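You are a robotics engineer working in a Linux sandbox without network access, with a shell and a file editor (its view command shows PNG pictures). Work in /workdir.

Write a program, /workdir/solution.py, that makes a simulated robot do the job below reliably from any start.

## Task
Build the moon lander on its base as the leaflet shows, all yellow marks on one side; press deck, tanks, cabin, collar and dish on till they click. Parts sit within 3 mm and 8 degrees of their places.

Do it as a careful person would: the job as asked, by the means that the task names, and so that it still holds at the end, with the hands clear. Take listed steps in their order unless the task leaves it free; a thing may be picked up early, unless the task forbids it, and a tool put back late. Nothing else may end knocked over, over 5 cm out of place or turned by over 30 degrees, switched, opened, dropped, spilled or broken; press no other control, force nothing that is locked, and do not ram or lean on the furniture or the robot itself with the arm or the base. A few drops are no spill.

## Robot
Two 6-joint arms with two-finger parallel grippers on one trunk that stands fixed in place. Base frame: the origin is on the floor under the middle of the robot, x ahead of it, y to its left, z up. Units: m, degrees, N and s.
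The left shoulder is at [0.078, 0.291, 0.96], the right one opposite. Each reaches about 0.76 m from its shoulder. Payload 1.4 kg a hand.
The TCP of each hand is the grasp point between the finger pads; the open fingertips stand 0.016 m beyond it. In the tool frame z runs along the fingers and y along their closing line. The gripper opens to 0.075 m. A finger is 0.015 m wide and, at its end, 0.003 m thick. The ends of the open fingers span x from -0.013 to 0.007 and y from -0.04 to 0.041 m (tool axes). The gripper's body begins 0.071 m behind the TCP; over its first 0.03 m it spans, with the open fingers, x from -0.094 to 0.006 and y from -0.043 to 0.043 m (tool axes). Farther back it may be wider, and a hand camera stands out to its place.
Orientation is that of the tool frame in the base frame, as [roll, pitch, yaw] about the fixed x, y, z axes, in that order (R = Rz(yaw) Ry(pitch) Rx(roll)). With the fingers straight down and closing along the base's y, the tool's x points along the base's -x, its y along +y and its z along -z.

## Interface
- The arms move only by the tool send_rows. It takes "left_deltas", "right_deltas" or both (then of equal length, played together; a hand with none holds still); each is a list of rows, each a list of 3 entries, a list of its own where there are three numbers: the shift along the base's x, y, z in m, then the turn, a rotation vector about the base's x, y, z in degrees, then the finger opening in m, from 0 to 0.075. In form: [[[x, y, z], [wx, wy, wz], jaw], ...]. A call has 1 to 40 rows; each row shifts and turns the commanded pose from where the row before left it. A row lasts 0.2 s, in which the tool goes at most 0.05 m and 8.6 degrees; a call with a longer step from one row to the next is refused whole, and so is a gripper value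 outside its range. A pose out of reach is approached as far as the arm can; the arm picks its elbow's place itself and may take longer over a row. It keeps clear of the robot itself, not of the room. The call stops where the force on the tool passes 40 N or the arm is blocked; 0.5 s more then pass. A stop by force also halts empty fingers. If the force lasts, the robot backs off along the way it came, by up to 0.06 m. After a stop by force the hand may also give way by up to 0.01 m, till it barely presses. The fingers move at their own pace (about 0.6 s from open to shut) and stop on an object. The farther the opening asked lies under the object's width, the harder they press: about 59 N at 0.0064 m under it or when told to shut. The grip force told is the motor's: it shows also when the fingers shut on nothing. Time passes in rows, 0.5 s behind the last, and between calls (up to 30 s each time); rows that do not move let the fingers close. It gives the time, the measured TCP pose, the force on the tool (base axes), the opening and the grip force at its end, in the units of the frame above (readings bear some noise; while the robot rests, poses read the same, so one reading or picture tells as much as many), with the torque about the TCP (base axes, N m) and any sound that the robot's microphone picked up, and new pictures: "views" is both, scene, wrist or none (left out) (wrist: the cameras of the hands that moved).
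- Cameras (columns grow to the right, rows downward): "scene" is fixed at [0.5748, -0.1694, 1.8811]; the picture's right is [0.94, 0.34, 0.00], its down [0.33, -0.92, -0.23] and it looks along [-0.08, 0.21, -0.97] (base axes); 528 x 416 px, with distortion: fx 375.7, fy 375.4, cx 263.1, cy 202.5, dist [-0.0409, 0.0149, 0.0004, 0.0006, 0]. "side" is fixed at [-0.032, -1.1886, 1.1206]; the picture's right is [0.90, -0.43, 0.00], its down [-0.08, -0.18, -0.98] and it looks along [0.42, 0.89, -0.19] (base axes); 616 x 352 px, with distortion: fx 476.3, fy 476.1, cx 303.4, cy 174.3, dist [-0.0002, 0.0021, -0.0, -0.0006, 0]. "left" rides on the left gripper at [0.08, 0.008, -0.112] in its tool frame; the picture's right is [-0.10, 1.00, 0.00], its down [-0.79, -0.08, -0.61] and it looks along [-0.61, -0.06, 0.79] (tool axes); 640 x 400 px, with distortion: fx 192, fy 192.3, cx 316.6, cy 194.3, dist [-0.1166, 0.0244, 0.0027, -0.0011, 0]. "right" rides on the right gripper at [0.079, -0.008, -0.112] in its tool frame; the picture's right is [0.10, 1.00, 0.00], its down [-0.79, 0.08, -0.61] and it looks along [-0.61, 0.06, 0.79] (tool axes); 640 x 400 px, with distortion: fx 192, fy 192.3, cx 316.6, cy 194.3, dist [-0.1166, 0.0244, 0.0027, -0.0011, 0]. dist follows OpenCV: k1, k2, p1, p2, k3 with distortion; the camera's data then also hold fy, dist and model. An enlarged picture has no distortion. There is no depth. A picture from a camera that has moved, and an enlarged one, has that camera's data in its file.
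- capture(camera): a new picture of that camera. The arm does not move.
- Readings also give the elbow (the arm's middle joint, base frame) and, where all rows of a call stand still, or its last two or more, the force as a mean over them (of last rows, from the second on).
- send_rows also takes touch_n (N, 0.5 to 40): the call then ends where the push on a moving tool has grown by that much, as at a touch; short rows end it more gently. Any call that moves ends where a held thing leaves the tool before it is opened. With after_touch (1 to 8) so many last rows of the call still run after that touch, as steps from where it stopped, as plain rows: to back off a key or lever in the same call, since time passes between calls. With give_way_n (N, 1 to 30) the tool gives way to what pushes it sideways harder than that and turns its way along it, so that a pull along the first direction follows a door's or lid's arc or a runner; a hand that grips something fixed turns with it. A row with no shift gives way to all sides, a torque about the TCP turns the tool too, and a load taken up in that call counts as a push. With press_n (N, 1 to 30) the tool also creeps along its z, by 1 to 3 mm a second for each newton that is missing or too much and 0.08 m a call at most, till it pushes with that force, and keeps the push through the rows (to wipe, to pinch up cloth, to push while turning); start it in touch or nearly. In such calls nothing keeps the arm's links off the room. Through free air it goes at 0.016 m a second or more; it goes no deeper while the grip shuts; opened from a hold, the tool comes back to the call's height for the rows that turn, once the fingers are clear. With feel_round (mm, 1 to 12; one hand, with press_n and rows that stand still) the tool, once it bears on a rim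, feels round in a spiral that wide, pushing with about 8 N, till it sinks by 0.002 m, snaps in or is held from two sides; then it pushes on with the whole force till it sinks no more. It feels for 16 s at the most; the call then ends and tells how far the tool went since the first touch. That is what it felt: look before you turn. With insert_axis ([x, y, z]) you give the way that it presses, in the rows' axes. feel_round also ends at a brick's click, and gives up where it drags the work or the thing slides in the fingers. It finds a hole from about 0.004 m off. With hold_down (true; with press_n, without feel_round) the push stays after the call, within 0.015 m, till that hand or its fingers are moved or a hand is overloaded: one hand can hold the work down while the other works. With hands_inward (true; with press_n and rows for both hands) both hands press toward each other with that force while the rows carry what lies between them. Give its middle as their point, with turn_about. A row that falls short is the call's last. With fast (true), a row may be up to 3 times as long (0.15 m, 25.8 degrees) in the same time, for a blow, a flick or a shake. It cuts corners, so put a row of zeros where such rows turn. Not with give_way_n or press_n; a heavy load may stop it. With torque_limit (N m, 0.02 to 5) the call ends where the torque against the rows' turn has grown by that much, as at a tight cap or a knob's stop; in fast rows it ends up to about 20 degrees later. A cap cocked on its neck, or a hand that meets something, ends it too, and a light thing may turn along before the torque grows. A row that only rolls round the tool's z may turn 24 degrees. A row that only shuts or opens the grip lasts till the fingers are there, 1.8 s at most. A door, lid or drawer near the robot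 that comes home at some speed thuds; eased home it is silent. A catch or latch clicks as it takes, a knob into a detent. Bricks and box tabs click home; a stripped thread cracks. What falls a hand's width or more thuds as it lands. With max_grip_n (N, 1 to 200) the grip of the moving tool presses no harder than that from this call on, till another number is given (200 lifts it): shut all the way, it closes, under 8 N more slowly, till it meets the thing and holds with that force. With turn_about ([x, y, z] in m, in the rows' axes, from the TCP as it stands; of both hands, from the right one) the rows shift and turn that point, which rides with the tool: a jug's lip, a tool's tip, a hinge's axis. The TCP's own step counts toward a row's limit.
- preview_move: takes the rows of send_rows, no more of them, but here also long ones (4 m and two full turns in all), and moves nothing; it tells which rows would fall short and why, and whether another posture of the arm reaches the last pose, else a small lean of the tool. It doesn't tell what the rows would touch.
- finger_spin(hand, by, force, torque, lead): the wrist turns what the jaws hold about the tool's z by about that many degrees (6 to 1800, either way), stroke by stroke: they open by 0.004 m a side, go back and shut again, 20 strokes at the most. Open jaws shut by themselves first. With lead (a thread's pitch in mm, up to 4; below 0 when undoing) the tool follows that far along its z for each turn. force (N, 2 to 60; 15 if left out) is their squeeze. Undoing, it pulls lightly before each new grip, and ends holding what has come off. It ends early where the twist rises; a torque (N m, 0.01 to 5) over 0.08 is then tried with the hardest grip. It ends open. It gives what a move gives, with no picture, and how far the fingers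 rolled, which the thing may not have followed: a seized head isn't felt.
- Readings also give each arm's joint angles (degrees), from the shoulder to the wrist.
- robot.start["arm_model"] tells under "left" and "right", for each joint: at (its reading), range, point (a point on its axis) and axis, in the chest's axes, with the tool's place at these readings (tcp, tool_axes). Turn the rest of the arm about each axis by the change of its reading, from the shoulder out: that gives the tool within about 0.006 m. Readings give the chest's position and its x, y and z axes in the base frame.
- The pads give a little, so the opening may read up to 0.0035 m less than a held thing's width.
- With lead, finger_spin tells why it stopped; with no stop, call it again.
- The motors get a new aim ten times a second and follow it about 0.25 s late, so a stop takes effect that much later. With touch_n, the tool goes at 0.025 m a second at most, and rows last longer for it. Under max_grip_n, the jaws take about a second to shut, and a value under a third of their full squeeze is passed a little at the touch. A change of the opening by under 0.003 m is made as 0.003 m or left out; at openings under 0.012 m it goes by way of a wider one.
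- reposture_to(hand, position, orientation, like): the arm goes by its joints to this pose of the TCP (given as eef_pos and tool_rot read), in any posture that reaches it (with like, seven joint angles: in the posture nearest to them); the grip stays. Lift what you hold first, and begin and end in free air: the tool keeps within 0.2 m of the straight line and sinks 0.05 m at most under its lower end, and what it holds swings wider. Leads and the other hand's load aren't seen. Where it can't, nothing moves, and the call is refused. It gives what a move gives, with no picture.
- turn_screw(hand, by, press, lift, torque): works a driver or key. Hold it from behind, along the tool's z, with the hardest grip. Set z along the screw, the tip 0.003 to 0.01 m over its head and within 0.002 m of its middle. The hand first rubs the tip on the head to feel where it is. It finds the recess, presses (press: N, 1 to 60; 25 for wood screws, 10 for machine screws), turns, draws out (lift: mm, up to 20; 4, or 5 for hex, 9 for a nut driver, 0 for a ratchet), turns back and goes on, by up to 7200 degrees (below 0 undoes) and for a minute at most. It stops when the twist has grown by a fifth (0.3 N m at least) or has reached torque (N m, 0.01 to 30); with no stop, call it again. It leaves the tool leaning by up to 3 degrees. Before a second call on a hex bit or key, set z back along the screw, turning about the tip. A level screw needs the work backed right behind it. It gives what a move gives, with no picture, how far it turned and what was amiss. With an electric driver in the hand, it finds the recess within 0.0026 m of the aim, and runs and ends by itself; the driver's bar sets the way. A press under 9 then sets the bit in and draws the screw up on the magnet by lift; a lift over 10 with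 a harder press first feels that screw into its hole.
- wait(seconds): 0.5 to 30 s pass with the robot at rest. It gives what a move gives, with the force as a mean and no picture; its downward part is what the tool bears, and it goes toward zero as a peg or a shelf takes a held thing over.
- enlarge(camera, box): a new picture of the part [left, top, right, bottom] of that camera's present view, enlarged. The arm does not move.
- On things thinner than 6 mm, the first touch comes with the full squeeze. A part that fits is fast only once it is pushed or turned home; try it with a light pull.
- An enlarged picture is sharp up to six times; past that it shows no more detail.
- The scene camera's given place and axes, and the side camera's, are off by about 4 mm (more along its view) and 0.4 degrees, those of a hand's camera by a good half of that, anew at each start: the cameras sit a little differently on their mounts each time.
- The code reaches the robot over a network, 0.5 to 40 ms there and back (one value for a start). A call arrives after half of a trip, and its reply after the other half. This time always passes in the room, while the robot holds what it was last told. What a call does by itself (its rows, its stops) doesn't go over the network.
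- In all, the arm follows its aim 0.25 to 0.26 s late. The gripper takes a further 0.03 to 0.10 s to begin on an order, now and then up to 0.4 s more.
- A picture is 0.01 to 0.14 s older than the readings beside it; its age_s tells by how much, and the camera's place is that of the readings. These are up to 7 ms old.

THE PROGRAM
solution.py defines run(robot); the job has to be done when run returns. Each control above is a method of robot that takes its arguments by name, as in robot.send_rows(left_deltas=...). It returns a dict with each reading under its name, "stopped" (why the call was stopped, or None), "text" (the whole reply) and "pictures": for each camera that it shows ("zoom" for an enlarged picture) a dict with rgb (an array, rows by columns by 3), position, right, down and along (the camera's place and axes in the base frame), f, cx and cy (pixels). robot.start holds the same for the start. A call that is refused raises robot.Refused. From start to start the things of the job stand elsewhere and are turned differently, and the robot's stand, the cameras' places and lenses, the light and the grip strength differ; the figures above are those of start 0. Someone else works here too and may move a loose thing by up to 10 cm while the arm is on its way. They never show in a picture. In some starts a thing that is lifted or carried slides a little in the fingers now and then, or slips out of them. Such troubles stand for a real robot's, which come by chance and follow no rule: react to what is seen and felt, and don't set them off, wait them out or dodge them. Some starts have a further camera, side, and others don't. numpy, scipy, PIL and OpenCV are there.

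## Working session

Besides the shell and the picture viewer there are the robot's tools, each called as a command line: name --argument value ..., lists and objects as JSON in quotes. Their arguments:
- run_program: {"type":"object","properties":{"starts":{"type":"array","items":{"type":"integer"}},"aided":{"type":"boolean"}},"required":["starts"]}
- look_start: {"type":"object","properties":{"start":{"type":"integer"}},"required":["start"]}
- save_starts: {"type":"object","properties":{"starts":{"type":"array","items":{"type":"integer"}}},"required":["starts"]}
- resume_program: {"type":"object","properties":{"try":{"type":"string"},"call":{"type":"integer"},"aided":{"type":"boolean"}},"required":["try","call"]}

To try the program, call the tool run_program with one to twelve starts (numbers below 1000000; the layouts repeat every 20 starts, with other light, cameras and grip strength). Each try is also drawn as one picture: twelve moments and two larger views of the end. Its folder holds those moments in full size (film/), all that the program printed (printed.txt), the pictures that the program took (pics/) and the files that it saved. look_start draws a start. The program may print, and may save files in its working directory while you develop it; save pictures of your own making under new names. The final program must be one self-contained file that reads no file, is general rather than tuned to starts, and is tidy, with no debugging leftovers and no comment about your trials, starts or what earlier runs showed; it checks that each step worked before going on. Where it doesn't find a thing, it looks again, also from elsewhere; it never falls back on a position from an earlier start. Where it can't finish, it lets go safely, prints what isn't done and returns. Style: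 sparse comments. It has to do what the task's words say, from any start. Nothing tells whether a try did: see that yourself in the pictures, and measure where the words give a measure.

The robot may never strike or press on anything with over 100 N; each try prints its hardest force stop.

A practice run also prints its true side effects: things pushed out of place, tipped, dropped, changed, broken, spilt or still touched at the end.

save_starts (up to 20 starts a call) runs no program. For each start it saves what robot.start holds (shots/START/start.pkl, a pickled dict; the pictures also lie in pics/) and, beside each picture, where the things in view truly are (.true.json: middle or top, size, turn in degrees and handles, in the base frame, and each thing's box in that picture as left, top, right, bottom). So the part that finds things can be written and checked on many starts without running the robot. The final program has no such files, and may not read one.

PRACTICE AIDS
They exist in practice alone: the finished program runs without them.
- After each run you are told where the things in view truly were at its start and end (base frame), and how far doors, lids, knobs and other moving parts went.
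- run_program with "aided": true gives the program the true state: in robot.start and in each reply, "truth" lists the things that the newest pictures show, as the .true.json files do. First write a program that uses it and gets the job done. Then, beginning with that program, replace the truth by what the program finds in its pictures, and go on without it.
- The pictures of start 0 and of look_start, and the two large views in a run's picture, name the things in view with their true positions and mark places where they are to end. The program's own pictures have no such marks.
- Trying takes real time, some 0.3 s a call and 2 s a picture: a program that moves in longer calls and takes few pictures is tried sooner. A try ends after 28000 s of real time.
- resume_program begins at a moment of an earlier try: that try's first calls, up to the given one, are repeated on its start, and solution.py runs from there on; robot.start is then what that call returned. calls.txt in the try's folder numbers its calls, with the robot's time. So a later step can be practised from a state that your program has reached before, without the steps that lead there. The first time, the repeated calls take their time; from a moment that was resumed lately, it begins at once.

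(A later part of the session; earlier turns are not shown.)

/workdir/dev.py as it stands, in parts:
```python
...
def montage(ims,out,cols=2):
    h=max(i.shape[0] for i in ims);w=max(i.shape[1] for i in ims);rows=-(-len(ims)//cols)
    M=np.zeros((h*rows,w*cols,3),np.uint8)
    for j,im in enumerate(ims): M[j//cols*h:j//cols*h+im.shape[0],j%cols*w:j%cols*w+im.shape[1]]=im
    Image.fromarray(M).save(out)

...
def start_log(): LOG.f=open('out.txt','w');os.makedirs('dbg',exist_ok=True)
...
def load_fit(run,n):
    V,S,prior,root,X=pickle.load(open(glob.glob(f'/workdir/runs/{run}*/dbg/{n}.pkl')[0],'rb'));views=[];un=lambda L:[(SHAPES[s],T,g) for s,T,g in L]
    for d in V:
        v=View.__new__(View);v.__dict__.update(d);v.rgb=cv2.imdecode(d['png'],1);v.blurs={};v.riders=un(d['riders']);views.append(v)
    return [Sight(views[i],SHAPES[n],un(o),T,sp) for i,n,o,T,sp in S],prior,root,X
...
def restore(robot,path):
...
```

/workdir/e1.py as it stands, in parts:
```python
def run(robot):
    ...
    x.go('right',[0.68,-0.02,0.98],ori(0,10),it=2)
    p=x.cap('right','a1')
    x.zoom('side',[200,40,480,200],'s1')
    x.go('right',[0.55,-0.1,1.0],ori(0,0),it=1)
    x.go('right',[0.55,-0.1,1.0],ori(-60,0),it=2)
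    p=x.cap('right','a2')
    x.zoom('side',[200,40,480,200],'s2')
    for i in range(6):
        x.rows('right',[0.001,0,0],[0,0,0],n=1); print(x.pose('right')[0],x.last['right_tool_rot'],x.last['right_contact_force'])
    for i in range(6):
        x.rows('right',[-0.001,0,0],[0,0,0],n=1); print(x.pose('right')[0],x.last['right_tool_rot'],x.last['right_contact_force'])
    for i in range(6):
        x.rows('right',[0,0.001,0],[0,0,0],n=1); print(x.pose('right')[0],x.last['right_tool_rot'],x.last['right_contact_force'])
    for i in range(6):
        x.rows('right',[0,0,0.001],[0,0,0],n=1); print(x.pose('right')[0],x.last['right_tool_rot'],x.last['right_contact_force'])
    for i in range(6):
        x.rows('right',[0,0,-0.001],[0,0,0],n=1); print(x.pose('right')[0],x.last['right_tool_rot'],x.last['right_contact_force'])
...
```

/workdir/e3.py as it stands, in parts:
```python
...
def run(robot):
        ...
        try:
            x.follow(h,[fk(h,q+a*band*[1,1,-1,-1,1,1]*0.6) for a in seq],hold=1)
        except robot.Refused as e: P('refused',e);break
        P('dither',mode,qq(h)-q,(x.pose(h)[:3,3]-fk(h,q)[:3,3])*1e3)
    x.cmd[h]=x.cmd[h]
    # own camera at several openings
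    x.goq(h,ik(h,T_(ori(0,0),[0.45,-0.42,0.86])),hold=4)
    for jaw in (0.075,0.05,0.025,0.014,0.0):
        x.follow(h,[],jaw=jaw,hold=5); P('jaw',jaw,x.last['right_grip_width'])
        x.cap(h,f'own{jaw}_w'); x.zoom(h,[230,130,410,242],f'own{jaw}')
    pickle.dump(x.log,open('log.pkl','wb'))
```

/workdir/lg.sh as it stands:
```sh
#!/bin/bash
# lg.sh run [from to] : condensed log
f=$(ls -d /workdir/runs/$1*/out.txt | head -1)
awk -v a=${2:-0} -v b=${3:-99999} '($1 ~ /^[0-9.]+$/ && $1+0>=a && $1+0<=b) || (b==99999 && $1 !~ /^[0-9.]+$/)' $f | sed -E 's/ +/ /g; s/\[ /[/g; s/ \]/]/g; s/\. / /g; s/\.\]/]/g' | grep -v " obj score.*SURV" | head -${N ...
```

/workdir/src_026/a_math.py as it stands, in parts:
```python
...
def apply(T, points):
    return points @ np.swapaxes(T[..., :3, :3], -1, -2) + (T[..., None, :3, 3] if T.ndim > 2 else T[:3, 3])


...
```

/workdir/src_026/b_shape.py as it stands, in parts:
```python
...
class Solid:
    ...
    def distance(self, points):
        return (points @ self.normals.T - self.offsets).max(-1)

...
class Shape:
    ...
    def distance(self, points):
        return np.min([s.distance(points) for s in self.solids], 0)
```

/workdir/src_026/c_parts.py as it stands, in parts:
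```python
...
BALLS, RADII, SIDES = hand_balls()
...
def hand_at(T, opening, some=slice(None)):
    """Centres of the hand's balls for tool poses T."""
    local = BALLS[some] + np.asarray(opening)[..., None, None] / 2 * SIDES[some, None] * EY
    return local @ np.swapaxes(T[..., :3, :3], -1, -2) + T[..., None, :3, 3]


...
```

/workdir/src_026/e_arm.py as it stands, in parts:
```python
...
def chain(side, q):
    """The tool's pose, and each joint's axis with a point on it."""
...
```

```bash
cd /workdir && cat src/g_plan.py src/f_world.py
```

```text
# ---------------------------------------------------------------- planning

HOVER = 0.035
SLACKS = ((0.011, 0.0), (0.007, 0.3), (0.004, 1.1), (0.0025, 2.8))
LETTING_GO = ((0.0035, 0.0), (0.0017, 1.5))
SETTING_DOWN, HANDING_OVER = 4.0, 5.0


def awkward(q):
    """The cost of postures that come near the ends of the joints."""
    room = np.minimum(q - LOW, HIGH - q)
    cost = 2 * (np.maximum(1 - room / [10, 15, 32, 18, 55, 18], 0) ** 2).sum(-1)
    return np.where((room > 0).all(-1), cost, np.inf)


def access(arm, T, width, things, slacks, rise=HOVER, force=0.0):
    """The cost of bringing the tool down to each pose and shutting it there, and the opening with which to do it."""
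    shape = T.shape[:-2]
    T, width = T.reshape(-1, 4, 4), np.broadcast_to(width, shape).ravel()
    q = arm.joints_for(T)
    reach = np.maximum(awkward(q), awkward(arm.joints_for(shifted(T, rise * EZ))))
    live = np.flatnonzero(np.isfinite(reach))
    if force and len(live):
        pressing = q[live] + windup(arm.side, q[live], T[live, :3, 3], -force * EZ)
        reach[live] = np.maximum(reach[live], awkward(pressing) / 2)
    ways = np.linspace(0, rise, 3)[:, None, None] * np.tile(EZ, (len(T), 1))
    shut, cost, opening = np.zeros(len(T)), np.full(len(T), np.inf), width.copy()
    shut[live] = crowding(T[live], width[live], things, ways[:1, live])
    for slack, extra in slacks:
        live = np.flatnonzero(reach + extra + np.maximum(shut, 1.0) < cost)
        wide = np.minimum(width[live] + 2 * slack, WIDEST)
        new = reach[live] + extra + np.maximum(shut[live], crowding(T[live], wide, things, ways[:, live]))
        better = new < cost[live]
        cost[live[better]], opening[live[better]] = new[better], wide[better]
    return cost.reshape(shape), opening.reshape(shape)


def backed(T, by=HOVER):
    return shifted(T, -by * T[..., :3, 2])


@functools.cache
def meeting_poses():
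    """Poses in the air between the arms at which a part may change hands."""
    R = Rotation.random(2400, random_state=0).as_matrix()
    return frame(R, np.array([[0.36, 0, 0.98], [0.42, 0, 0.98], [0.42, 0, 1.04]])[np.arange(len(R)) % 3])


def meeting_costs(side, grip):
    """For each meeting pose, the cost for an arm of holding the part there and of backing away."""
    T = meeting_poses() @ grip.T
    balls = hand_at(T, WIDEST, SIDES == 0) - RADII[SIDES == 0, None]
    free = (balls[..., 2].min(1) > 0.9) & (balls[..., 0].min(1) > 0.18)
    cost = np.maximum(awkward(posture(side, T)), awkward(posture(side, backed(T))))
    return np.where(free, cost + (side * T[:, 1, 2] - 1) ** 2 / 2, np.inf).astype(np.float32)


def sharing_costs(kind, held, offered):
    """The cost of taking a part with each offered grip while the other hand holds it."""
    T, width = np.array([g.T for g in offered]), np.array([g.width for g in offered])
    ways = -np.linspace(0, HOVER, 3)[:, None, None] * T[:, :3, 2]
    other = [Thing(shape, U) for shape, U in hand_shapes(held.T, held.width + 0.008)]
    cost = crowding(T, width + 0.012, other, ways, 0.003, 0.012) / 2
    live = np.flatnonzero(np.isfinite(cost))
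    cost[live] += crowding(T[live], width[live] + 0.012, [Thing(kind.shape, np.eye(4))], ways[:, live])
    eyes = apply(T[live], EYE[None])[:, 0] + ways[::2, live]
    for target, extra in ((T[live, :3, 3], 3.0), (kind.shape.centre[None], 1.0)):
        cost[live] += extra * hidden(eyes, target, other).sum(0)
    return cost


@functools.cache
def meetings(kind):
    """The grips with which a hand can take the part in the air, and what is known of them beforehand."""
    spins = kind.spins[::max(kind.ways // 4, 1)]
    offered = [Grip(S @ g.T, g.width, g.cost, g.firm) for S in spins for g in kind.grips]
    costs = {side: np.array([meeting_costs(side, g) for g in offered]) for side in (-1, 1)}
    pairs = {side: np.array([(costs[side][k] + costs[-side]).min(1) for k in range(len(kind.grips))]) for side in costs}
    sharing = np.array([sharing_costs(kind, g, offered) for g in kind.grips])
    return offered, costs, {side: pairs[side] + sharing for side in pairs}


def vantage(arm, holder, seat, world):
    """The pose from which the free arm sees best what the holder cannot: how far from its camera the part is."""
    part, T = holder.part, raised(seat, holder.part.kind.peg + 0.003)
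    bearing, slope, aside, distance = np.array(list(itertools.product(
        range(-120, 121, 12), (8, 18, 30, 45), (-30, 0, 30), (0.27, 0.33, 0.4)))).T
    R = turn(EZ, bearing + aside) @ turn(EY, slope + 12) @ FLANGE
    eyes = T[:3, 3] - distance[:, None] * (turn(EZ, bearing) @ turn(EY, slope) @ EX)
    poses = frame(R, eyes - R @ arm.mount[:3, 3])
    q = arm.joints_for(poses)
    cost = np.where(eyes[:, 2] > world.mat.T[2, 3] + 0.11, awkward(q) + abs(aside) / 150 - 4 * distance, np.inf)
    live = np.flatnonzero(cost < 2)
    things = world.things(part) + arm_things(holder, holder.nearest(seat @ holder.grip.T))
    things += arm_things(holder, holder.nearest(raised(T, HOVER) @ holder.grip.T))
    still = np.zeros((1, len(live), 3))
    cost[live] += crowding(poses[live], np.full(len(live), arm.width), things, still, 0.05, 0.09)
    cost[live[gaps(forearm(arm.side, q[live]), np.zeros(5), things, 0.09).min(1) < 0.09]] = np.inf
    sight = unit(T[:3, 3] - apply(T @ holder.grip.T, holder.mount[:3, 3]))
    blockers = [(shape, U, MM) for shape, U in hand_shapes(T @ holder.grip.T, holder.width)]
    blockers += [(thing.shape, thing.T, 0) for thing in [world.base] + world.fitted()]
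    lens, best = copy.copy(arm.lens), (-1, None)
    for k in np.argsort(cost)[:min(150, np.sum(cost < 2))]:
        lens.T = poses[k] @ arm.mount
        index, uv, normal = visible_edges(lens, part.shape, T, blockers, 0.7)
        points = part.shape.points[index]
        across = np.sum((lens.pixels(apply(T, points) + MM * sight) - uv) * normal, 1)
        shown = across ** 2 @ np.exp(-norm(points) / 0.04)
        best = max(best, (np.log(shown + 1e-6) - cost[k], poses[k]), key=lambda pair: pair[0])
    log("  vantage", round(best[0], 1), np.sum(cost < 2), best[1] is not None and np.round(arm.joints_for(best[1])))  #DEV
    return best[1]


@dataclass
class Move:
    """One step for a part: the grip is in the axes of the part at its pose T."""
    verb: str
    cost: float
    arm: Arm = None
    T: np.ndarray = None
    grip: Grip = None
    opening: float = WIDEST
    seat: int = None


class Plan:
    """The cheapest way to a seat from every grip, setting the part down or handing it over where needed.
    A part whose turn has not come is only put aside, away from those that are due."""

    def __init__(self, world, arms, part, failed, due):
        self.world, self.arms, self.part, self.kind, self.failed = world, arms, part, part.kind, failed
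        self.aside = part.kind.name not in due
        self.shunned = [other.centre for other in world.loose(due) + [part]] * self.aside
        self.things, self.others = world.things(part), [other for other in world.loose() if other is not part]
        self.grips = np.array([g.T for g in self.kind.grips])
        self.widths, self.costs, firm = np.array([(g.width, g.cost, g.firm) for g in self.kind.grips]).T
        self.value = {arm: np.full(len(firm), np.inf) for arm in arms}
        if not self.aside:
            self.numbers, seats = zip(*world.seats(self.kind).items())
            self.seats = np.array(seats)[:, None] @ self.kind.spins
            points = apply(self.seats[:, 0], self.kind.shape.sample(200))
            self.covering = gaps(points, np.zeros(points.shape[1]), self.others, 0.001) < 0.001
            for arm in arms:
                cost, _ = self.fitting(arm, self.grips[firm > 0], self.widths[firm > 0])
                self.value[arm][firm > 0] = cost.min((0, 1))
        self.places, self.regrips, self.handing, self.pinching = [], None, False, False

    def blamed(self, verb, arm, T):
        """An extra cost for poses of the tool like those at which this step failed before."""
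        cost = np.zeros(T.shape[:-2])
        for was, who, U in self.failed:
            if (was, who) == (verb, arm):
                apart = T - U
                cost += 2 * np.exp(-norm(apart[..., :3, 3]) / 0.03 - norm(norm(apart[..., :3, :3])) / 0.6)
        return cost

    def fitting(self, arm, grips, widths):
        T = self.seats[:, :, None] @ grips
        cost, opening = access(arm, T, widths, self.things, LETTING_GO, self.kind.peg + 0.025, 28 * self.kind.clicks)
        live = np.isfinite(cost)
        eyes, mouths = apply(T[live], EYE[None])[:, 0], np.broadcast_to(self.seats[:, :, None], T.shape)[live][:, :3, 3]
        cost[live] += 2 * hidden(eyes + self.kind.peg * EZ, mouths + (self.kind.peg + 0.002) * EZ, self.things)
        cost[self.covering.any(1)] = np.inf
        return cost + self.blamed("fit", arm, T) + self.blamed("hold", arm, grips), opening

    def reaching(self, arm, places, grips, widths):
        """Costs and openings by place, spin and grip for a part that lies in each place."""
        held = self.kind.spins[:, None] @ grips
        cost = np.full((len(places),) + held.shape[:2], np.inf)
        opening, floor = cost.copy(), self.world.table.corners[:, 2].max() - self.world.table.give
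        for rest in np.unique(places[:, 2].round(4), axis=0):
            same = np.flatnonzero((places[:, 2].round(4) == rest).all(1))
            T, width = (places[same[0]] @ held).reshape(-1, 4, 4), np.tile(widths, len(held))
            k = np.flatnonzero((T[:, 2, 2] < -0.3) & ((hand_at(T, width)[..., 2] - RADII).min(1) > floor))
            ways = np.linspace(0, HOVER, 3)[:, None, None] * np.tile(EZ, (len(k), 1))
            lying = Thing(self.kind.shape, places[same[0]])
            own = crowding(T[k], np.minimum(width[k] + 0.008, WIDEST), [lying], ways, easy=0.003)
            k, own = k[np.isfinite(own)], own[np.isfinite(own)]
            found, wide = access(arm, places[same, None] @ held.reshape(-1, 4, 4)[k], width[k], self.things, SLACKS)
            index = (same[:, None],) + np.unravel_index(k, held.shape[:2])
            cost[index], opening[index] = found + own + 2 * T[k, 2, 1] ** 2, wide
        return cost, opening

    def widen(self):
        """Adds the next sort of detour; tells whether there was one left."""
        if self.regrips is None:
            clearings = self.world.clearings(self.part, self.shunned)
            for point, yaw in itertools.product(clearings, range(0, 360, 360 if self.kind.round else 15)):
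                R = turn(EZ, yaw) @ self.kind.rests[0]
                foot = np.r_[(R @ self.kind.shape.centre)[:2], (self.kind.shape.corners @ R[2]).min()]
                self.places.append(frame(R, point - foot))
            self.places = np.array(self.places).reshape(-1, 4, 4)
            self.regrips = {arm: self.reaching(arm, self.places, self.grips, self.widths)[0].min(1)
                            for arm in self.arms}
        elif not self.handing:
            self.handing = True
        else:
            self.pinching, was = True, self.pinching
            return not was
        for _ in range(4):
            self.onward = np.min([self.regrips[arm] + self.costs + (0 if self.aside else self.value[arm])
                                  for arm in self.arms], (0, 2))
            for arm, other in (self.arms, self.arms[::-1]):
                down = (self.regrips[arm] + self.onward[:, None]).min(0, initial=np.inf) + SETTING_DOWN
                self.value[arm] = np.minimum(self.value[arm], down)
                if self.handing:
                    over = meetings(self.kind)[2][arm.side] + self.taken(other)
                    self.value[arm] = np.minimum(self.value[arm], over.min(1) + HANDING_OVER)
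        return True

    def taken(self, arm):
        return np.resize(self.value[arm] + self.costs, len(meetings(self.kind)[0]))

    def grasps(self, arm, grips, onward):
        """Ways to pick the part up with these grips, the cheapest first."""
        T, (poses, widths, costs) = self.part.T, (np.array(v) for v in zip(*((g.T, g.width, g.cost) for g in grips)))
        cost, opening = (v[0] for v in self.reaching(arm, T[None], poses, widths))
        tools = T @ self.kind.spins[:, None] @ poses
        cost += costs + onward + self.blamed("pick", arm, tools)
        tools = tools[np.isfinite(cost)]
        targets = np.stack([tools[:, :3, 3], np.broadcast_to(self.part.centre + 0.003 * EZ, (len(tools), 3))])
        cost[np.isfinite(cost)] += 1.2 * hidden(apply(tools, EYE[None])[:, 0], targets, self.things).sum(0)
        for spin, k in zip(*np.unravel_index(np.argsort(cost, None)[:np.isfinite(cost).sum()], cost.shape)):
            yield Move("pick", cost[spin, k], arm, T @ self.kind.spins[spin], grips[k], opening[spin, k])

    def picks(self):
        for arm in self.arms:
            yield from itertools.islice(self.grasps(arm, self.kind.grips, self.value[arm]), 1)
            for move in itertools.islice(self.grasps(arm, self.kind.spare_grips, 0), 6 * self.pinching):
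                yield replace(move, cost=move.cost + min(way.cost for way in self.onwards(arm, move.grip)))

    def onwards(self, arm, grip):
        if grip.firm and not self.aside:
            cost, opening = self.fitting(arm, grip.tipped([0, -2.5, 2.5]), [grip.width])
            k = np.unravel_index((cost + [0, 1.5, 1.5]).argmin(), cost.shape)
            yield Move("fit", cost[k], arm, self.seats[k[:2]], grip, opening[k], self.numbers[k[0]])
        if len(self.places):
            tipped = grip.tipped([0, -6, 6, -13, 13])
            cost, opening = self.reaching(arm, self.places, tipped, [grip.width] * 5)
            cost += self.onward[:, None, None] + SETTING_DOWN + [0, 1.5, 1.5, 4, 4]
            k = np.unravel_index(cost.argmin(), cost.shape)
            place = self.places[k[0]] @ self.kind.spins[k[1]]
            yield Move("set down", cost[k], arm, place, replace(grip, T=tipped[k[2]]), opening[k])
        if self.handing:
            other = self.arms[self.arms[0] is arm]
            offered, costs, _ = meetings(self.kind)
            cost = costs[other.side] + meeting_costs(arm.side, grip)
            cost = cost + (sharing_costs(self.kind, grip, offered) + self.taken(other) + HANDING_OVER)[:, None]
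            k, at = np.unravel_index(cost.argmin(), cost.shape)
            yield Move("hand over", cost[k, at], other, meeting_poses()[at], offered[k], offered[k].width + 0.012)

    def next_move(self, holder=None):
        while True:
            moves = self.onwards(holder, holder.grip) if holder else self.picks()
            best = min(moves, key=lambda move: move.cost, default=Move("", np.inf))
            enough = 3 + SETTING_DOWN * (1 + (self.regrips is not None)) + 3 * (holder is None)
            if best.cost < enough or not self.widen():
                return best if np.isfinite(best.cost) else None

    def blockers(self):
        """What lies on the part's seats, or else the fewest neighbours without which it could be picked up."""
        if not self.aside and self.covering.any(1).all():
            return list(itertools.compress(self.others, self.covering.any(0)))
        near = sorted(self.others, key=lambda other: norm(other.centre - self.part.centre))[:4]
        for some in itertools.chain(*(itertools.combinations(near, count) for count in (1, 2, 3, 4))):
            self.things = self.world.things(self.part, *some)
            if any(np.isfinite(move.cost) for move in self.picks()):
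                return some
        return ()


# ---------------------------------------------------------------- the room

@dataclass(eq=False)
class Thing:
    """Something in the room. A part has a kind and, once it is fitted, the number of its seat.
    Plans may cut into the ground by its give; the hand is then kept that much higher."""
    shape: Shape
    T: np.ndarray
    kind: Kind = None
    seat: int = None
    give: float = 0.0

    @property
    def corners(self):
        return apply(self.T, self.shape.corners)

    @property
    def centre(self):
        return apply(self.T, self.shape.centre)

    def off(self, T):
        """By how much the part's middle is shifted, and the part turned, at another pose."""
        turned = angle(self.T[:3, 2], T[:3, 2]) if self.kind.round else np.degrees(norm(between(self.T, T)[3:]))
        return np.array([norm(apply(T, self.shape.centre) - self.centre), turned])


def in_place(shift, degrees):
    return shift < 0.003 and degrees < 8


def box_thing(low, high, T=np.eye(4)):
    (x, y, _), (a, b, _) = np.add(high, low) / 2 / MM, np.subtract(high, low) / 2 / MM
    s = Shape(100.0)
    s.block("wood", a, b, low[2] / MM, high[2] / MM, x=x, y=y)
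    return Thing(s.finish(), T)


def gaps(balls, radii, things, far):
    """The least gap between each set of balls and each thing, up to far."""
    sets, reach = balls.reshape(-1, len(radii), 3), radii[:, None] + far
    out = np.full((len(sets), len(things)), far)
    low, high = (sets - reach).min(1), (sets + reach).max(1)
    for k, thing in enumerate(things):
        corners = thing.corners
        a, b = corners.min(0), corners.max(0)
        rows = np.flatnonzero(((low < b) & (high > a)).all(1))
        if len(rows):
            near = sets[rows]
            i, j = np.nonzero(((near > a - reach) & (near < b + reach)).all(2))
            np.minimum.at(out[:, k], rows[i], thing.shape.distance(apply(inv(thing.T), near[i, j])) - radii[j])
    return out.reshape(balls.shape[:-2] + (len(things),))


def arm_things(arm, q):
    """The room that an arm's hand and forearm take up in a posture."""
    hand = [Thing(*item) for item in hand_shapes(arm.pose_at(q), arm.width)]
    return hand + [Thing(LINK, frame(p=point)) for point in forearm(arm.side, q)]


def hidden(eyes, targets, things):
    """Whether something lies between each eye and its target."""
    points = targets[..., None, :] + (eyes - targets)[..., None, :] * np.linspace(0.12, 1, 16)[:, None]
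    return (gaps(points, np.zeros(16), things, 0.002) < 0.002).any(-1)


def crowding(T, opening, things, ways, least=0.0008, easy=0.006):
    """The cost of having the hand at each pose, and on its way there, among the things."""
    cost, give = np.zeros(len(T)), [thing.give for thing in things]
    for first in range(0, len(T), 150):
        some = slice(first, first + 150)
        balls = hand_at(T[some], opening[some])
        gap = np.minimum(gaps(balls[None] + ways[:, some, None], RADII, things, easy).min(0) + give, easy)
        cost[some] = np.where(gap < least, np.inf, 2 * (1 - gap / easy) ** 2).sum(1)
    return cost


class World:
    """What is known of the table: its fixtures, the parts, and what merely is in the way."""

    def __init__(self, mat, base=None, rack=None):
        self.mat, self.base, self.rack = mat, base, rack
        self.table = box_thing((-0.3, -1, -0.1), (1, 1, MAT.low[2]), mat.T)
        self.mat.give = self.table.give = 0.002
        self.room = [self.table, box_thing((-0.2, -0.39, 0.7), (0.16, 0.39, 0.875)),
                     box_thing((-1, 0.7, -0.1), (1, 0.9, 1), mat.T)]
        self.parts, self.clutter, self.doubted, self.askew = [], [], [], []

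    @property
    def fixtures(self):
        return [thing for thing in (self.mat, self.base, self.rack) if thing]

    def things(self, *but):
        return [t for t in self.fixtures + self.parts + self.clutter + self.room if t not in but]

    def loose(self, names=KINDS):
        return [part for part in self.parts if part.seat is None and part.kind.name in names]

    def fitted(self, names=KINDS):
        return [part for part in self.parts if part.seat is not None and part.kind.name in names]

    def above_ground(self, T, opening):
        """The tool's pose, raised where it would touch the mat or the table."""
        return raised(T, 0.001 - gaps(hand_at(T, opening), RADII, [self.mat, self.table], 0.001).min())

    def missing(self, names):
        return sum(len(KINDS[name].seats) for name in names) - len(self.loose(names) + self.fitted(names))

    def carrier(self, kind):
        return self.base if kind.carrier == "base" else next(iter(self.fitted([kind.carrier])), None)

    def seats(self, kind):
        """The poses of the free seats for a kind of part, by their numbers."""
        carrier, taken = self.carrier(kind), [part.seat for part in self.fitted([kind.name])]
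        return {k: carrier.T @ T for k, T in enumerate(kind.seats) if carrier and k not in taken}

    def follow_base(self, view):
        """Finds the base again; if it has been pushed, so has all that is built on it."""
        built = [self.base] + self.fitted()
        sight = Sight(view, BASE, [(part.shape, part.T, 0.0) for part in built[1:]])
        found = seek([sight], self.base.T, spread(8, 5)[:, [0, 1, 5]])
        log("  NOTE base", round(found.score, 2), np.round(between(self.base.T, found.T) / MM, 1))  #DEV
        if found.score > 0.4 and norm(apply(found.T, BASE.corners) - self.base.corners).max() > 0.002:
            push = found.T @ inv(self.base.T)
            for thing in built:
                thing.T = push @ thing.T

    def settle_found(self):
        """Counts parts as fitted that are found on their seats and need no click, unless they were just seen askew."""
        for part in self.loose():
            kind = part.kind
            for (k, T), spin in itertools.product(self.seats(kind).items(), kind.spins):
                if not kind.clicks and (kind, k) not in self.askew and in_place(*part.off(T @ spin)):
                    part.T, part.seat = T @ spin, k
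        self.askew = []

    def unseat(self, part):
        self.askew.append((part.kind, part.seat))
        part.seat = None

    def clearings(self, part, shunned=(), count=10):
        """Points of the mat, well apart and away from the shunned ones, that have room for the part."""
        span = norm((part.shape.corners - part.shape.centre) @ part.kind.rests[0][:2].T).max()
        inset = min(span + 0.004, 0.042)
        x, y = np.meshgrid(*(np.arange(inset - half, half - inset, 0.008) for half in MAT.high[:2]))
        points = apply(self.mat.T, np.stack([x, y, 0 * x], -1).reshape(-1, 3))
        room = np.full(len(points), span + 0.05)
        for thing in self.things(part, self.mat, *self.room):
            outline = cv2.convexHull(thing.corners[:, :2].astype(np.float32))
            near = np.flatnonzero(norm((points - thing.centre)[:, :2]) < thing.shape.radius + room)
            room[near] = np.minimum(room[near], [-cv2.pointPolygonTest(outline, p, True) for p in points[near, :2]])
        merit, chosen = np.where(room > span + 0.005, room - 0.03 * points[:, 0], -np.inf), []
        for point in shunned:
            merit[norm(points - point) < 0.1 + span] -= 0.1
        while len(chosen) < count and np.isfinite(merit.max()):
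            chosen.append(points[merit.argmax()])
            merit[norm(points - chosen[-1]) < 0.085] = -np.inf
        return chosen
```

```bash
cd /workdir && cat sf.py | head -30; python sf.py 027_start118 3 0.8 108 108w 111 111w 114 114w 129 43 43w && cat > b1.py <<'E'
from dev import *
job=restore(None,'/workdir/runs/027_start115/dbg/state226.pkl')
arm=job.arms[1];w=job.world
for q in ([-40,9,156,-10,70,-33],arm.q):
    q=np.array(q,float);T=chain(1,q)[0];print(q,T[:3,3],T[:3,2],T[:3,0])
    b=hand_at(T,0.014);d=w.room[1].shape.distance(apply(inv(w.room[1].T),b))-RADII
    k=d.argmin();print('slab gap',d.min(),b[k],RADII[k], 'cam',apply(T,arm.mount[:3,3]));print(chain(1,q)[2])
E
python b1.py; grep -n "hand_balls" -A22 src/c_models.py src/c_parts.py | head -70
```

```text
# sf.py run cols scale n[+m] ...   draws logged fits; suffix r = raw, w = second (watcher) view
from dev import *
run,cols,scale=sys.argv[1],int(sys.argv[2]),float(sys.argv[3]);ims=[]
for a in sys.argv[4:]:
    im=None
    for n,col in zip(a.split('+'),((255,0,255),(255,255,0),(0,255,0))):
        S,prior,root,X=load_fit(run,n.rstrip('rw'));k=-('w' in n);im=draw_fit(S,X,im=im,col=col,which=k) if 'r' not in n else np.clip(S[k].view.rgb*1.5,0,255).astype(np.uint8)
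    cv2.putText(im,a,(4,18),0,.6,(255,255,255),2);ims.append(cv2.resize(im,None,fx=scale,fy=scale,interpolation=cv2.INTER_AREA))
montage(ims,'v/a.png',cols)
[-40.   9. 156. -10.  70. -33.] [ 0.2735 -0.4344  0.7681] [ 0.5241  0.0067 -0.8517] [-0.8509  0.0459 -0.5233]
slab gap 0.005895073353133405 [ 0.2219 -0.4375  0.9359] 0.056 cam [ 0.1422 -0.4391  0.8203]
[[ 0.06   -0.3     0.9601]
 [ 0.0753 -0.3129  0.9601]
 [ 0.107  -0.3394  1.2208]
 [ 0.1999 -0.4174  0.9997]
 [ 0.2239 -0.4375  0.9327]
 [ 0.2239 -0.4375  0.9327]]
[-40.8024  -9.1262 147.4201  15.2517  71.3401 -32.3528] [ 0.2763 -0.446   0.8472] [ 0.5286 -0.0336 -0.8482] [-0.8461  0.0606 -0.5296]
slab gap 0.021411819137538327 [ 0.136  -0.4284  0.9053] 0.017 cam [ 0.1446 -0.4449  0.8987]
[[ 0.06   -0.3     0.9601]
 [ 0.0751 -0.3131  0.9601]
 [ 0.0434 -0.2857  1.2208]
 [ 0.2007 -0.4215  1.0778]
 [ 0.2257 -0.443   1.0115]
 [ 0.2257 -0.443   1.0115]]
src/c_parts.py:39:def hand_balls():
src/c_parts.py-40-    """Balls that fill the hand: centre, radius and the side to which each moves with the opening."""
src/c_parts.py-41-    balls, z = [], 14.6
src/c_parts.py-42-    while z > -52:
src/c_parts.py-43-        back, thick = (np.interp(-z, -FINGER[:, 0], FINGER[:, k]) for k in (1, 2))
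src/c_parts.py-44-        r = thick / 2
src/c_parts.py-45-        for x, side in itertools.product(np.linspace(back + r, 6.7 - r, int((6.7 - back) / (1.9 * r)) + 2), (-1, 1)):
src/c_parts.py-46-            balls.append((x, side * r, z, r, side))
src/c_parts.py-47-        z -= 1.6 * r
src/c_parts.py-48-    for z, side in itertools.product(range(-8, -50, -5), (-1, 1)):
src/c_parts.py-49-        thick = np.interp(-z, -FINGER[:, 0], FINGER[:, 2])
src/c_parts.py-50-        balls += [(4.9, side * y, z, 2, side) for y in (1.8, thick - 1.8)]
src/c_parts.py-51-    balls += [(x, y, -70, 17, 0) for x in (-82, -56, -31, -6) for y in (-33, -11, 11, 33)]
src/c_parts.py-52-    balls += [(-90, 11 * side, -54, 7, side) for side in (-1, 1)]
src/c_parts.py-53-    balls += [(x, 0, -125, 9, 0) for x in (0, 20, 40, 60)] + [(89, y, -124, 17, 0) for y in (-8, 8)]
src/c_parts.py-54-    balls += [(-44, 0, -110, 34, 0), (-44, 0, -170, 56, 0)]
src/c_parts.py-55-    balls = np.array(balls)
src/c_parts.py-56-    return balls[:, :3] * MM, balls[:, 3] * MM, balls[:, 4]
src/c_parts.py-57-
src/c_parts.py-58-
src/c_parts.py-59-FINGERS = {side: finger_shape(side) for side in (-1, 1)}
src/c_parts.py-60-PALM, CAMERA, LINK = palm_shape(), camera_shape(), link_shape()
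src/c_parts.py:61:BALLS, RADII, SIDES = hand_balls()
src/c_parts.py-62-
src/c_parts.py-63-
src/c_parts.py-64-def hand_shapes(T, opening):
src/c_parts.py-65-    return [(shape, T @ frame(p=side * opening / 2 * EY)) for side, shape in FINGERS.items()] + [(PALM, T), (CAMERA, T)]
src/c_parts.py-66-
src/c_parts.py-67-
src/c_parts.py-68-def hand_at(T, opening, some=slice(None)):
src/c_parts.py-69-    """Centres of the hand's balls for tool poses T."""
src/c_parts.py-70-    local = BALLS[some] + np.asarray(opening)[..., None, None] / 2 * SIDES[some, None] * EY
src/c_parts.py-71-    return local @ np.swapaxes(T[..., :3, :3], -1, -2) + T[..., None, :3, 3]
src/c_parts.py-72-
src/c_parts.py-73-
src/c_parts.py-74-@dataclass
src/c_parts.py-75-class Grip:
src/c_parts.py-76-    """The tool's pose in a part's axes; a firm grip is one with which the part can be fitted."""
src/c_parts.py-77-    T: np.ndarray
src/c_parts.py-78-    width: float
src/c_parts.py-79-    cost: float = 0.0
src/c_parts.py-80-    firm: bool = True
src/c_parts.py-81-
src/c_parts.py-82-    @property
src/c_parts.py-83-    def least(self):
```

View /workdir/v/a.png

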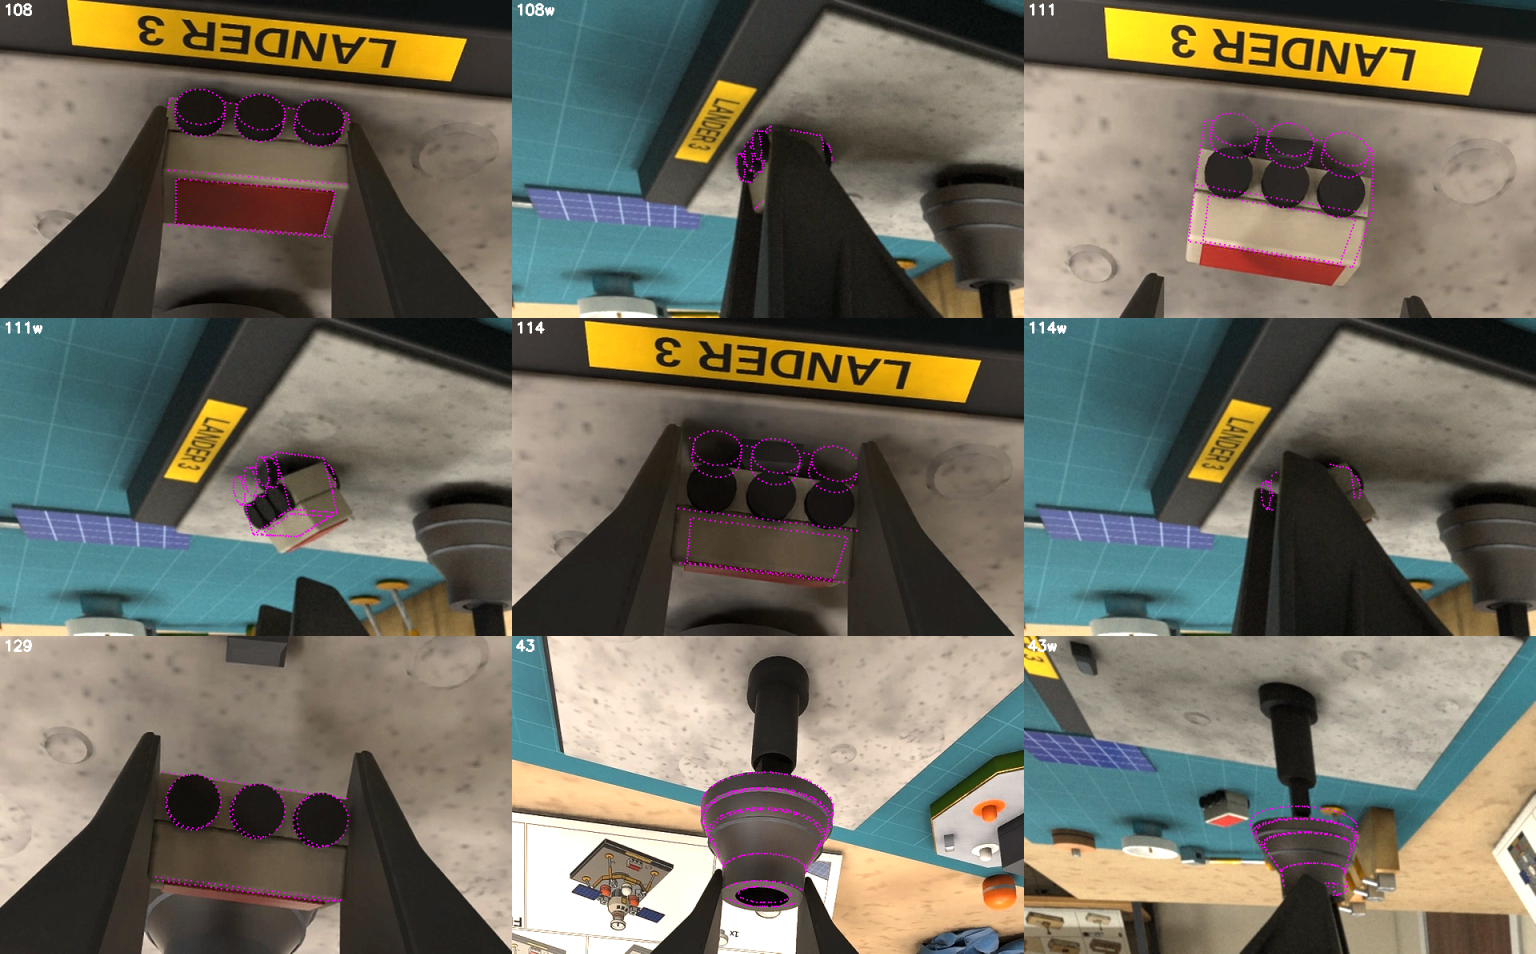

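```bash
cd /workdir && N=40 ./lg.sh 027_start118 180 187 | cut -c1-200; grep -n "" runs/027_start118/calls.txt | sed -n 150,166p | cut -c1-330; cat c5.py; grep -h "CHECK" runs/02[67]*/out.txt | awk '{print $3,$4}' | sort | awk '{a[$1]=a[$1]" "$2} END{for(k in a) print k, substr(a[k],1,150)}'
```

```text
 180.3 pushed 4 F [-2.4 -0.3 4.8]
 181.0 fit#106 base+mat+base+rack cam score 0.55 n 2383 strain 0.0 [-0 -0 -0] [-0 0 -0]
 181.0 fit#107 base+mat+base+rack cam score 0.52 n 1382 strain 0.2 [-0 0.1 0.3] [0.1 0 0]
 181.0 fit#108 rover+rover obj score 0.65 n 442 strain 0.0 [0 0 -0] [-0 0 -0]
 181.0 STUDY [0.05 -0.03 0.3] [-0.7 -0.6 0] F [-2.7 -1.5 3.4] grip [0.1 -4.5 18.5]
 186.0 follow right step [-0 -1.33 -5.39 6.73 -0 -0] miss [0.11 0 0.19 -0.3 0.05 -0]
 186.0 fit#109 base+mat+base+rack cam score 0.56 n 2633 strain 0.6 [-0.2 0 -1] [-0.1 0.1 -0]
 186.0 fit#110 base+mat+base+rack cam score 0.52 n 1444 strain 0.2 [0 -0 -0.4] [-0.1 -0.1 -0]
 186.0 fit#111 rover+rover obj score 0.21 n 669 strain 12.6 [2.4 0.3 0.7] [0.8 6.2 -4.6]
 186.0 CHECK rover 0.21 669 [3.5 7.8] [0.8 6.2 -4.6]
 186.0 NOTE straighten 4.6
150:150 171.2 s enlarge
151:151 171.3 s capture
152:152 171.6 s enlarge
153:153 171.6 s capture
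154:154 173.9 s send_rows
155:155 173.9 s enlarge
156:156 173.9 s capture
157:157 174.2 s enlarge
158:158 174.3 s capture
159:159 176.7 s send_rows
160:160 177.7 s send_rows
161:161 177.7 s enlarge
162:162 177.7 s capture
163:163 178.0 s enlarge
164:164 178.0 s capture
165:165 180.3 s send_rows
166:166 181.0 s send_rows
import sys,glob,re
for f in sorted(sum((glob.glob(f'/workdir/runs/{r}*/out.txt') for r in sys.argv[1:]),[])):
    out=[]
    for l in open(f):
        l=re.sub(r' +',' ',l.strip()).replace('[ ','[').replace(' ]',']')
        if ' == ' in l: mv=l
        if 'STUDY' in l: st=l
        m=re.match(r'([\d.]+) CHECK (leg|wing|rover) ([\d.]+) (\d+) \[(.*) (.*)\]',l)
        if m and st and float(m[6])>(2.5 if m[2]!='wing' else 5): print(f.split('/')[-2],m[1],m[2],m[5],m[6],'| before',re.findall(r'\[(.*?)\]',st)[1],'|',re.findall(r'grip (.*) call',mv)[0])
        if m: st=None
rover  0.21 0.57 0.65 0.66 0.67 0.68 0.69 0.69 0.69 0.7 0.7 0.71 0.71 0.72 0.72 0.73 0.74 0.74 0.74 0.74 0.76 0.76 0.77 0.78 0.79 0.79
orange  tank tank tank tank tank tank tank tank tank tank tank tank tank tank tank tank tank tank tank tank tank tank tank tank
bell  0.36 0.4 0.41 0.42 0.43 0.43 0.43 0.45 0.46 0.46 0.46 0.46 0.47 0.48 0.62 0.65 0.69 0.69 0.69 0.7 0.71 0.71 0.72 0.72 0.73 0.76
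dish  0.6 0.61 0.62 0.63 0.63 0.66 0.67 0.69 0.7 0.7 0.71 0.71
leg  0.48 0.55 0.57 0.59 0.59 0.6 0.6 0.6 0.6 0.6 0.61 0.61 0.61 0.62 0.62 0.62 0.62 0.62 0.63 0.63 0.63 0.63 0.64 0.64 0.64 0.64 0.64 0.64 0.64 0.65 0.65
white  tank tank tank tank tank tank tank tank tank tank tank tank tank tank tank tank tank tank tank tank tank tank tank tank
cabin  0.64 0.64 0.7 0.7 0.72 0.72 0.72 0.72 0.74 0.75 0.76 0.76
wing  0.62 0.64 0.67 0.68 0.69 0.7 0.7 0.72 0.72 0.73 0.73 0.73 0.73 0.73 0.73 0.73 0.74 0.75 0.75 0.75 0.76 0.76 0.76 0.76 0.77 0.77 0.78 0.78 0.78 0.78 0
deck  0.63 0.67 0.67 0.68 0.7 0.7 0.73 0.73 0.74 0.75 0.75 0.75
collar  0.66 0.7 0.7 0.73 0.73 0.74 0.74 0.75 0.76 0.76 0.77 0.79
```

```bash
cd /workdir && sed -n 74,227p src/c_parts.py; grep -n "def rover_shape" -A16 src/c_models.py; grep -n "def base_shape" -A14 src/c_models.py
```

```text
@dataclass
class Grip:
    """The tool's pose in a part's axes; a firm grip is one with which the part can be fitted."""
    T: np.ndarray
    width: float
    cost: float = 0.0
    firm: bool = True

    @property
    def least(self):
        """The least opening that can be read while the part is held."""
        return max(self.width - 0.0045, 0.0003)

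    def tipped(self, degrees):
        """The tool's poses when it is tipped about the line between its pads."""
        return self.T @ frame(turn(EY, degrees), PAD) @ frame(p=-PAD)


def leaning(closing, down, lean):
    return turn(closing, -lean) @ np.stack([np.cross(closing, down), closing, down], 1)


LEANS = (-30, -20, -10, 0, 8, 16, 23, 29, 35, 40, 45, 50)
STEEP = (-135, -120, -105, -90, -75, -62, -52, -44, -37, 58, 68, 79, 90, 105, 120, 135)


def grips_from_above(width, headings, floors, leans=LEANS, cost=0.0, back=0.0):
    """Grips across the part's axis with the fingertips down to each floor; higher floors cost more."""
    grips = []
    for spin, (k, floor), lean in itertools.product(headings, enumerate(floors), leans):
        R = leaning(turn(EZ, spin) @ EY, -EZ, lean)
        tips = (line((6.7, 0, 16), (-4.7, 0, 16)) * MM - PAD) @ R[2]
        T = frame(R, turn(EZ, spin) @ [-back * MM, 0, floor * MM - tips.min()] - R @ PAD)
        grips.append(Grip(T, width * MM, cost + 0.4 * k + min(((lean - 15) / 45) ** 2, 2), abs(lean) < 60))
    return grips


def grips_around(centre, closing, down, width, leans, cost=0.0, firm=False):
    """Grips at a point, with the hand either way round."""
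    grips = []
    for side, lean in itertools.product((1, -1), leans):
        R = leaning(side * unit(closing), unit(down), lean)
        T = frame(R, np.multiply(centre, MM) - R @ PAD)
        grips.append(Grip(T, width * MM, cost + ((lean - 10) / 45) ** 2, firm))
    return grips


def across(centre, width, axis=EZ, count=6):
    """Ways to pinch a round piece."""
    return [(centre, swing(EZ, axis) @ turn(EZ, 180 * k / count) @ EY, width) for k in range(count)]


def leg_pinches():
    strut = [across(KNEE + share * (ANKLE - KNEE), width, ANKLE - KNEE) for share, width in ((0.3, 5.9), (0.68, 4.1))]
    return sum(strut, [((0, 0, 6.9), EY, 15.7), ((0, 0, 6.9), EZ, 13.75)] + across(ANKLE - EZ, 20))


def leg_grips():
    strut = unit(ANKLE - KNEE)
    grips = grips_from_above(15.7, (0, 180), (3,))
    grips += grips_from_above(20.2, (45, 135, 225, 315), (3,), LEANS[6:], 1.5)
    grips += grips_from_above(15.7, (90, 270), (7,), LEANS[8:], 2.0, 3.4)
    grips += grips_around((0, 1, 6.9), EZ, -EY, 13.75, (0, 15, 30, 42), 0.3)
    for (share, width), roll in itertools.product(((0.3, 5.9), (0.68, 4.1)), (0, 20, -20, 60, 120, 180, -60, -90, 90)):
        down = turn(strut, roll) @ -EY
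        grips += grips_around(KNEE + share * (ANKLE - KNEE) - 1.5 * down, np.cross(down, strut), down, width,
                              (-15, 5, 25, 40) if abs(roll) <= 20 else (5, 30), 0.5 * (roll != 0))
    return grips


def wing_grips():
    grips = grips_from_above(17.8, (0, 180), (3,))
    grips += grips_from_above(21.8, (45, 135, 225, 315), (5,), LEANS[6:], 1.5, 2.5)
    grips += grips_from_above(15.8, (90, 270), (6,), LEANS[7:], 1.0, 3.5)
    for side in (-1, 1):
        grips += grips_around((36, -13 * side, 1), EZ, (-0.4, side, 0), 2, (-15, 10), 1.5, True)
    return grips


# ---------------------------------------------------------------- parts and their places

@dataclass(eq=False)
class Kind:
    """A sort of part: the ways round it fits, what carries it, its seats there and the height of their peg.
    Where its grips are of no use, it is pinched from any side: at a point, along a line, over a width."""
    name: str
    shape: Shape
    ways: int
    carrier: str
    seats: list
    peg: float
    clicks: bool
    grips: list
    pinches: list
    rests: list = field(default_factory=lambda: [np.eye(3)])

    @property
    def round(self):
        return self.ways > 2

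    @property
    def marked(self):
        return self.name in ("deck", "cabin")

    @property
    def spins(self):
        return frame(turn(EZ, np.arange(self.ways) * 360 / self.ways))

    def spare_grips(self):
        return [Grip(frame(R, np.multiply(centre, MM) - R @ (PAD + off * MM)), width * MM, 2 + norm(off) / 5, False)
                for centre, closing, width in self.pinches for side in (1, -1)
                for off in line((0, 0, 0), (0, 0, 2.5), (4.5, 0, 1))
                for R in leaning(side * closing, swing(EZ, closing) @ EX, np.arange(0, 360, 10))]


def seat(z, out=0, spin=0):
    return frame(turn(EZ, spin)) @ frame(p=np.array([out, 0, z]) * MM)


def tank_kind(colour, spin):
    grips = grips_from_above(26.1, (0,), (4, 9, 13)) + grips_from_above(26.1, (0,), (5,), STEEP)
    grips += grips_around((0, 0, 14), EZ, EX, 28, (0,), 1.5)
    return Kind(colour + " tank", tank_shape(colour), 24, "deck", [seat(11.9, 40, spin + a) for a in (0, 180)],
                8 * MM, True, grips, [((0, 0, 13), EY, 26.1), ((0, 0, 14), EZ, 28)], [np.eye(3), turn(EY, 93)])


MAT, BASE, RACK = mat_shape(), base_shape(), rack_shape()
KINDS = {kind.name: kind for kind in (
    Kind("rover", rover_shape(), 2, "base", [frame(turn(EZ, 90), (-0.077, 0, 0.016))], 5.4 * MM, False,
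         grips_from_above(34, (90,), (4, 7)) + grips_from_above(16, (0,), (10.5,), cost=0.7),
         [((0, 0, 10), EX, 34), ((0, 0, 13.5), EY, 16), ((0, 0, 9), EZ, 18)]),
    Kind("bell", bell_shape(), 24, "base", [seat(24)], 49.7 * MM, False, grips_from_above(30.2, (0,), (24,)),
         [((0, 0, 29), EY, 30.2)]),
    Kind("deck", deck_shape(), 1, "base", [seat(58.3)], 15.4 * MM, True,
         grips_from_above(33.8, (0, 90, 180, 270), (22,))
         + grips_from_above(43.6, (45, 135, 225, 315), (22,), LEANS[5:], 2.0), across((0, 0, 32), 33.8, count=2)),
    Kind("leg", leg_shape(), 1, "deck", [seat(12.1, 52, a) for a in (45, 135, 225, 315)], 9.6 * MM, False,
         leg_grips(), leg_pinches(), [turn(EX, 91.5), np.eye(3)]),
    tank_kind("white", 0),
    tank_kind("orange", 90),
    Kind("cabin", cabin_shape(), 1, "deck", [seat(41.75)], 9.25 * MM, True,
         grips_from_above(54.2, [a for a in range(0, 360, 30) if a % 180], (8, 14), LEANS[2:]),
         across((0, 0, 20), 54.2, count=12)),
    Kind("wing", wing_shape(), 1, "cabin", [seat(4.76, 41.05, a) for a in (90, 270)], 11.2 * MM, False,
         wing_grips(), [((0, 0, 7), EY, 17.8), ((0, 0, 7), EZ, 13.75)]),
    Kind("collar", collar_shape(), 24, "cabin", [seat(40)], 6.85 * MM, True,
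         grips_from_above(28.2, (0,), (2.5,), LEANS + STEEP), [((0, 0, 7), EY, 28.2)]),
    Kind("dish", dish_shape(), 24, "collar", [seat(13.15)], 8.05 * MM, True,
         grips_from_above(38, (0,), (11,), LEANS + STEEP),
         [((0, 0, 19), EY, 38), ((0, 0, 6), EY, 20)], [np.eye(3), turn(EY, 61)]))}
FIXTURES = Kind("base", BASE, 1, "", [], 0, False, [], []), Kind("rack", RACK, 2, "", [], 0, False, [], [])
STEPS = (("rover", "bell"), ("deck",), ("leg",), ("white tank", "orange tank"), ("cabin",), ("wing",), ("collar",),
         ("dish",))
78:def rover_shape():
79-    s = Shape()
80-    s.block("white", 17, 8, 0, 17.7)
81-    for x, side in itertools.product((-11, 0, 11), (-1, 1)):
82-        s.rod("dark", 4.5, (x, side * 8, 4.66), (x, side * 11.05, 4.66), 16)
83-    s.mark(rect(14.1, 6.6, 18.35), EZ, "red")
84-    return s.finish()
85-
86-
87-KNEE, ANKLE = np.array([19.15, 0, 4.75]), np.array([38.05, 0, -50])
88-
89-
90-def leg_shape():
91-    s = Shape()
92-    s.block("chrome", 7.85, 7.85, 0, 13.75, cut=1.37)
93-    s.mark(rect(3.5, 3.5, 13.75), EZ)
94-    s.mark(rect(3.5, 3.5, 0), -EZ)
23:def base_shape():
24-    s = Shape(1.5)
25-    s.block("dark", 97.4, 94.8, 0, 12.5, x=-6.4)
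26-    s.block("moon", 89.5, 91.8, 12.5, 15.3, x=-0.7)
27-    s.lathe("dark", (13, 15.3), (13, 23.6))
28-    s.lathe("dark", (8.95, 23.6), (8.95, 55.9), (8, 57.8))
29-    s.block("dark", 4, 6, 57.8, 73.7, chamfer=1.1)
30-    s.block("dark", 3, 6, 15.3, 21.4, x=-77, chamfer=0.9)
31-    s.mark(rect(5.1, 35.2, 12.6, -97.1), EZ, "yellow")
32-    return s.finish()
33-
34-
35-def rack_shape():
36-    s = Shape(1.5)
37-    s.block("wood", 9.9, 89.9, 0, 53.8)
```

```bash
cd /workdir && sed -n 166,180p runs/027_start118/calls.txt | tr '\n' ';'; echo; tail -n +1 runs/027_start118/moves.txt | awk '$1>173 && $1<190' | cut -c1-260; ls runs/027_start118/dbg/state*; ls runs/027_start118/pics | sed -n '1,3p;$p'
```

```text
166 181.0 s send_rows;167 181.0 s enlarge;168 181.1 s capture;169 181.4 s enlarge;170 181.4 s capture;171 182.7 s send_rows;172 184.2 s send_rows;173 186.0 s send_rows;174 186.0 s enlarge;175 186.1 s capture;176 186.3 s enlarge;177 186.3 s capture;178 188.7 s send_rows;179 190.4 s send_rows;180 191.9 s send_rows;
173.9 1 3 3 28.864 63.115 50.134 52.786 96.713 27.608 0.0 1.0 0.0 0.0 0.0 0.0 28.978 65.488 49.796 52.898 96.842 27.684 28.864 64.095 50.134 52.786 96.713 27.608 28.863 63.367 50.329 52.637 96.735 27.588
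186.0 1 4 1 28.749 64.289 48.114 53.972 96.597 27.581 0.0 -1.0 -1.0 1.0 0.0 0.0 28.863 61.047 41.55 61.843 96.726 27.657 28.749 62.956 42.724 60.705 96.597 27.58 28.856 62.961 42.916 60.409 96.645 27.576
188.7 1 3 3 28.824 62.948 42.99 60.417 96.609 27.597 0.0 1.0 1.0 -1.0 0.0 0.0 28.938 65.425 46.547 56.007 96.783 27.681 28.824 63.777 46.05 56.919 96.655 27.604 28.829 63.565 46.712 56.32 96.588 27.589
runs/027_start118/dbg/state105.pkl
runs/027_start118/dbg/state118.pkl
runs/027_start118/dbg/state190.pkl
runs/027_start118/dbg/state193.pkl
runs/027_start118/dbg/state196.pkl
runs/027_start118/dbg/state199.pkl
runs/027_start118/dbg/state202.pkl
runs/027_start118/dbg/state205.pkl
runs/027_start118/dbg/state208.pkl
runs/027_start118/dbg/state29.pkl
runs/027_start118/dbg/state42.pkl
runs/027_start118/dbg/state61.pkl
000_left.json
000_left.png
000_right.json
233_zoom.png
```

```bash
cd /workdir && cat > solution.py <<'E'
import sys;sys.path.insert(0,'/workdir')
import dev,os
from dev import *
def run(robot):
    start_log()
    S=load_fit('027_start118',108)[0]
    ims=[]
    def shot(tag):
        for name,box in (('right',BOX[0]),('left',BOX[1])):
            im=robot.enlarge(camera=name,box=box)['pictures']['zoom']['rgb']
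            im=cv2.resize(np.clip(im*1.5,0,255).astype(np.uint8),(480,300));cv2.putText(im,tag,(4,18),0,.6,(255,255,255),2);ims.append(im)
    BOX=[[250,150,410,250],[240,60,400,160]]
    for n in ('left','right'): Image.fromarray(robot.capture(camera=n)['pictures'][n]['rgb']).save(f'w_{n}.png')
    print(robot.start['text'])
    shot('open')
    for k in range(5):
        r=robot.send_rows(right_deltas=[[[0,0,0.004],[0,0,0],0.041]]);print(r['right_eef_pos'],r['right_contact_force'],r['right_grip_width']);shot(str(k))
    montage(ims,'/workdir/v/a.png',4)
E
```

```text
(no output)
```

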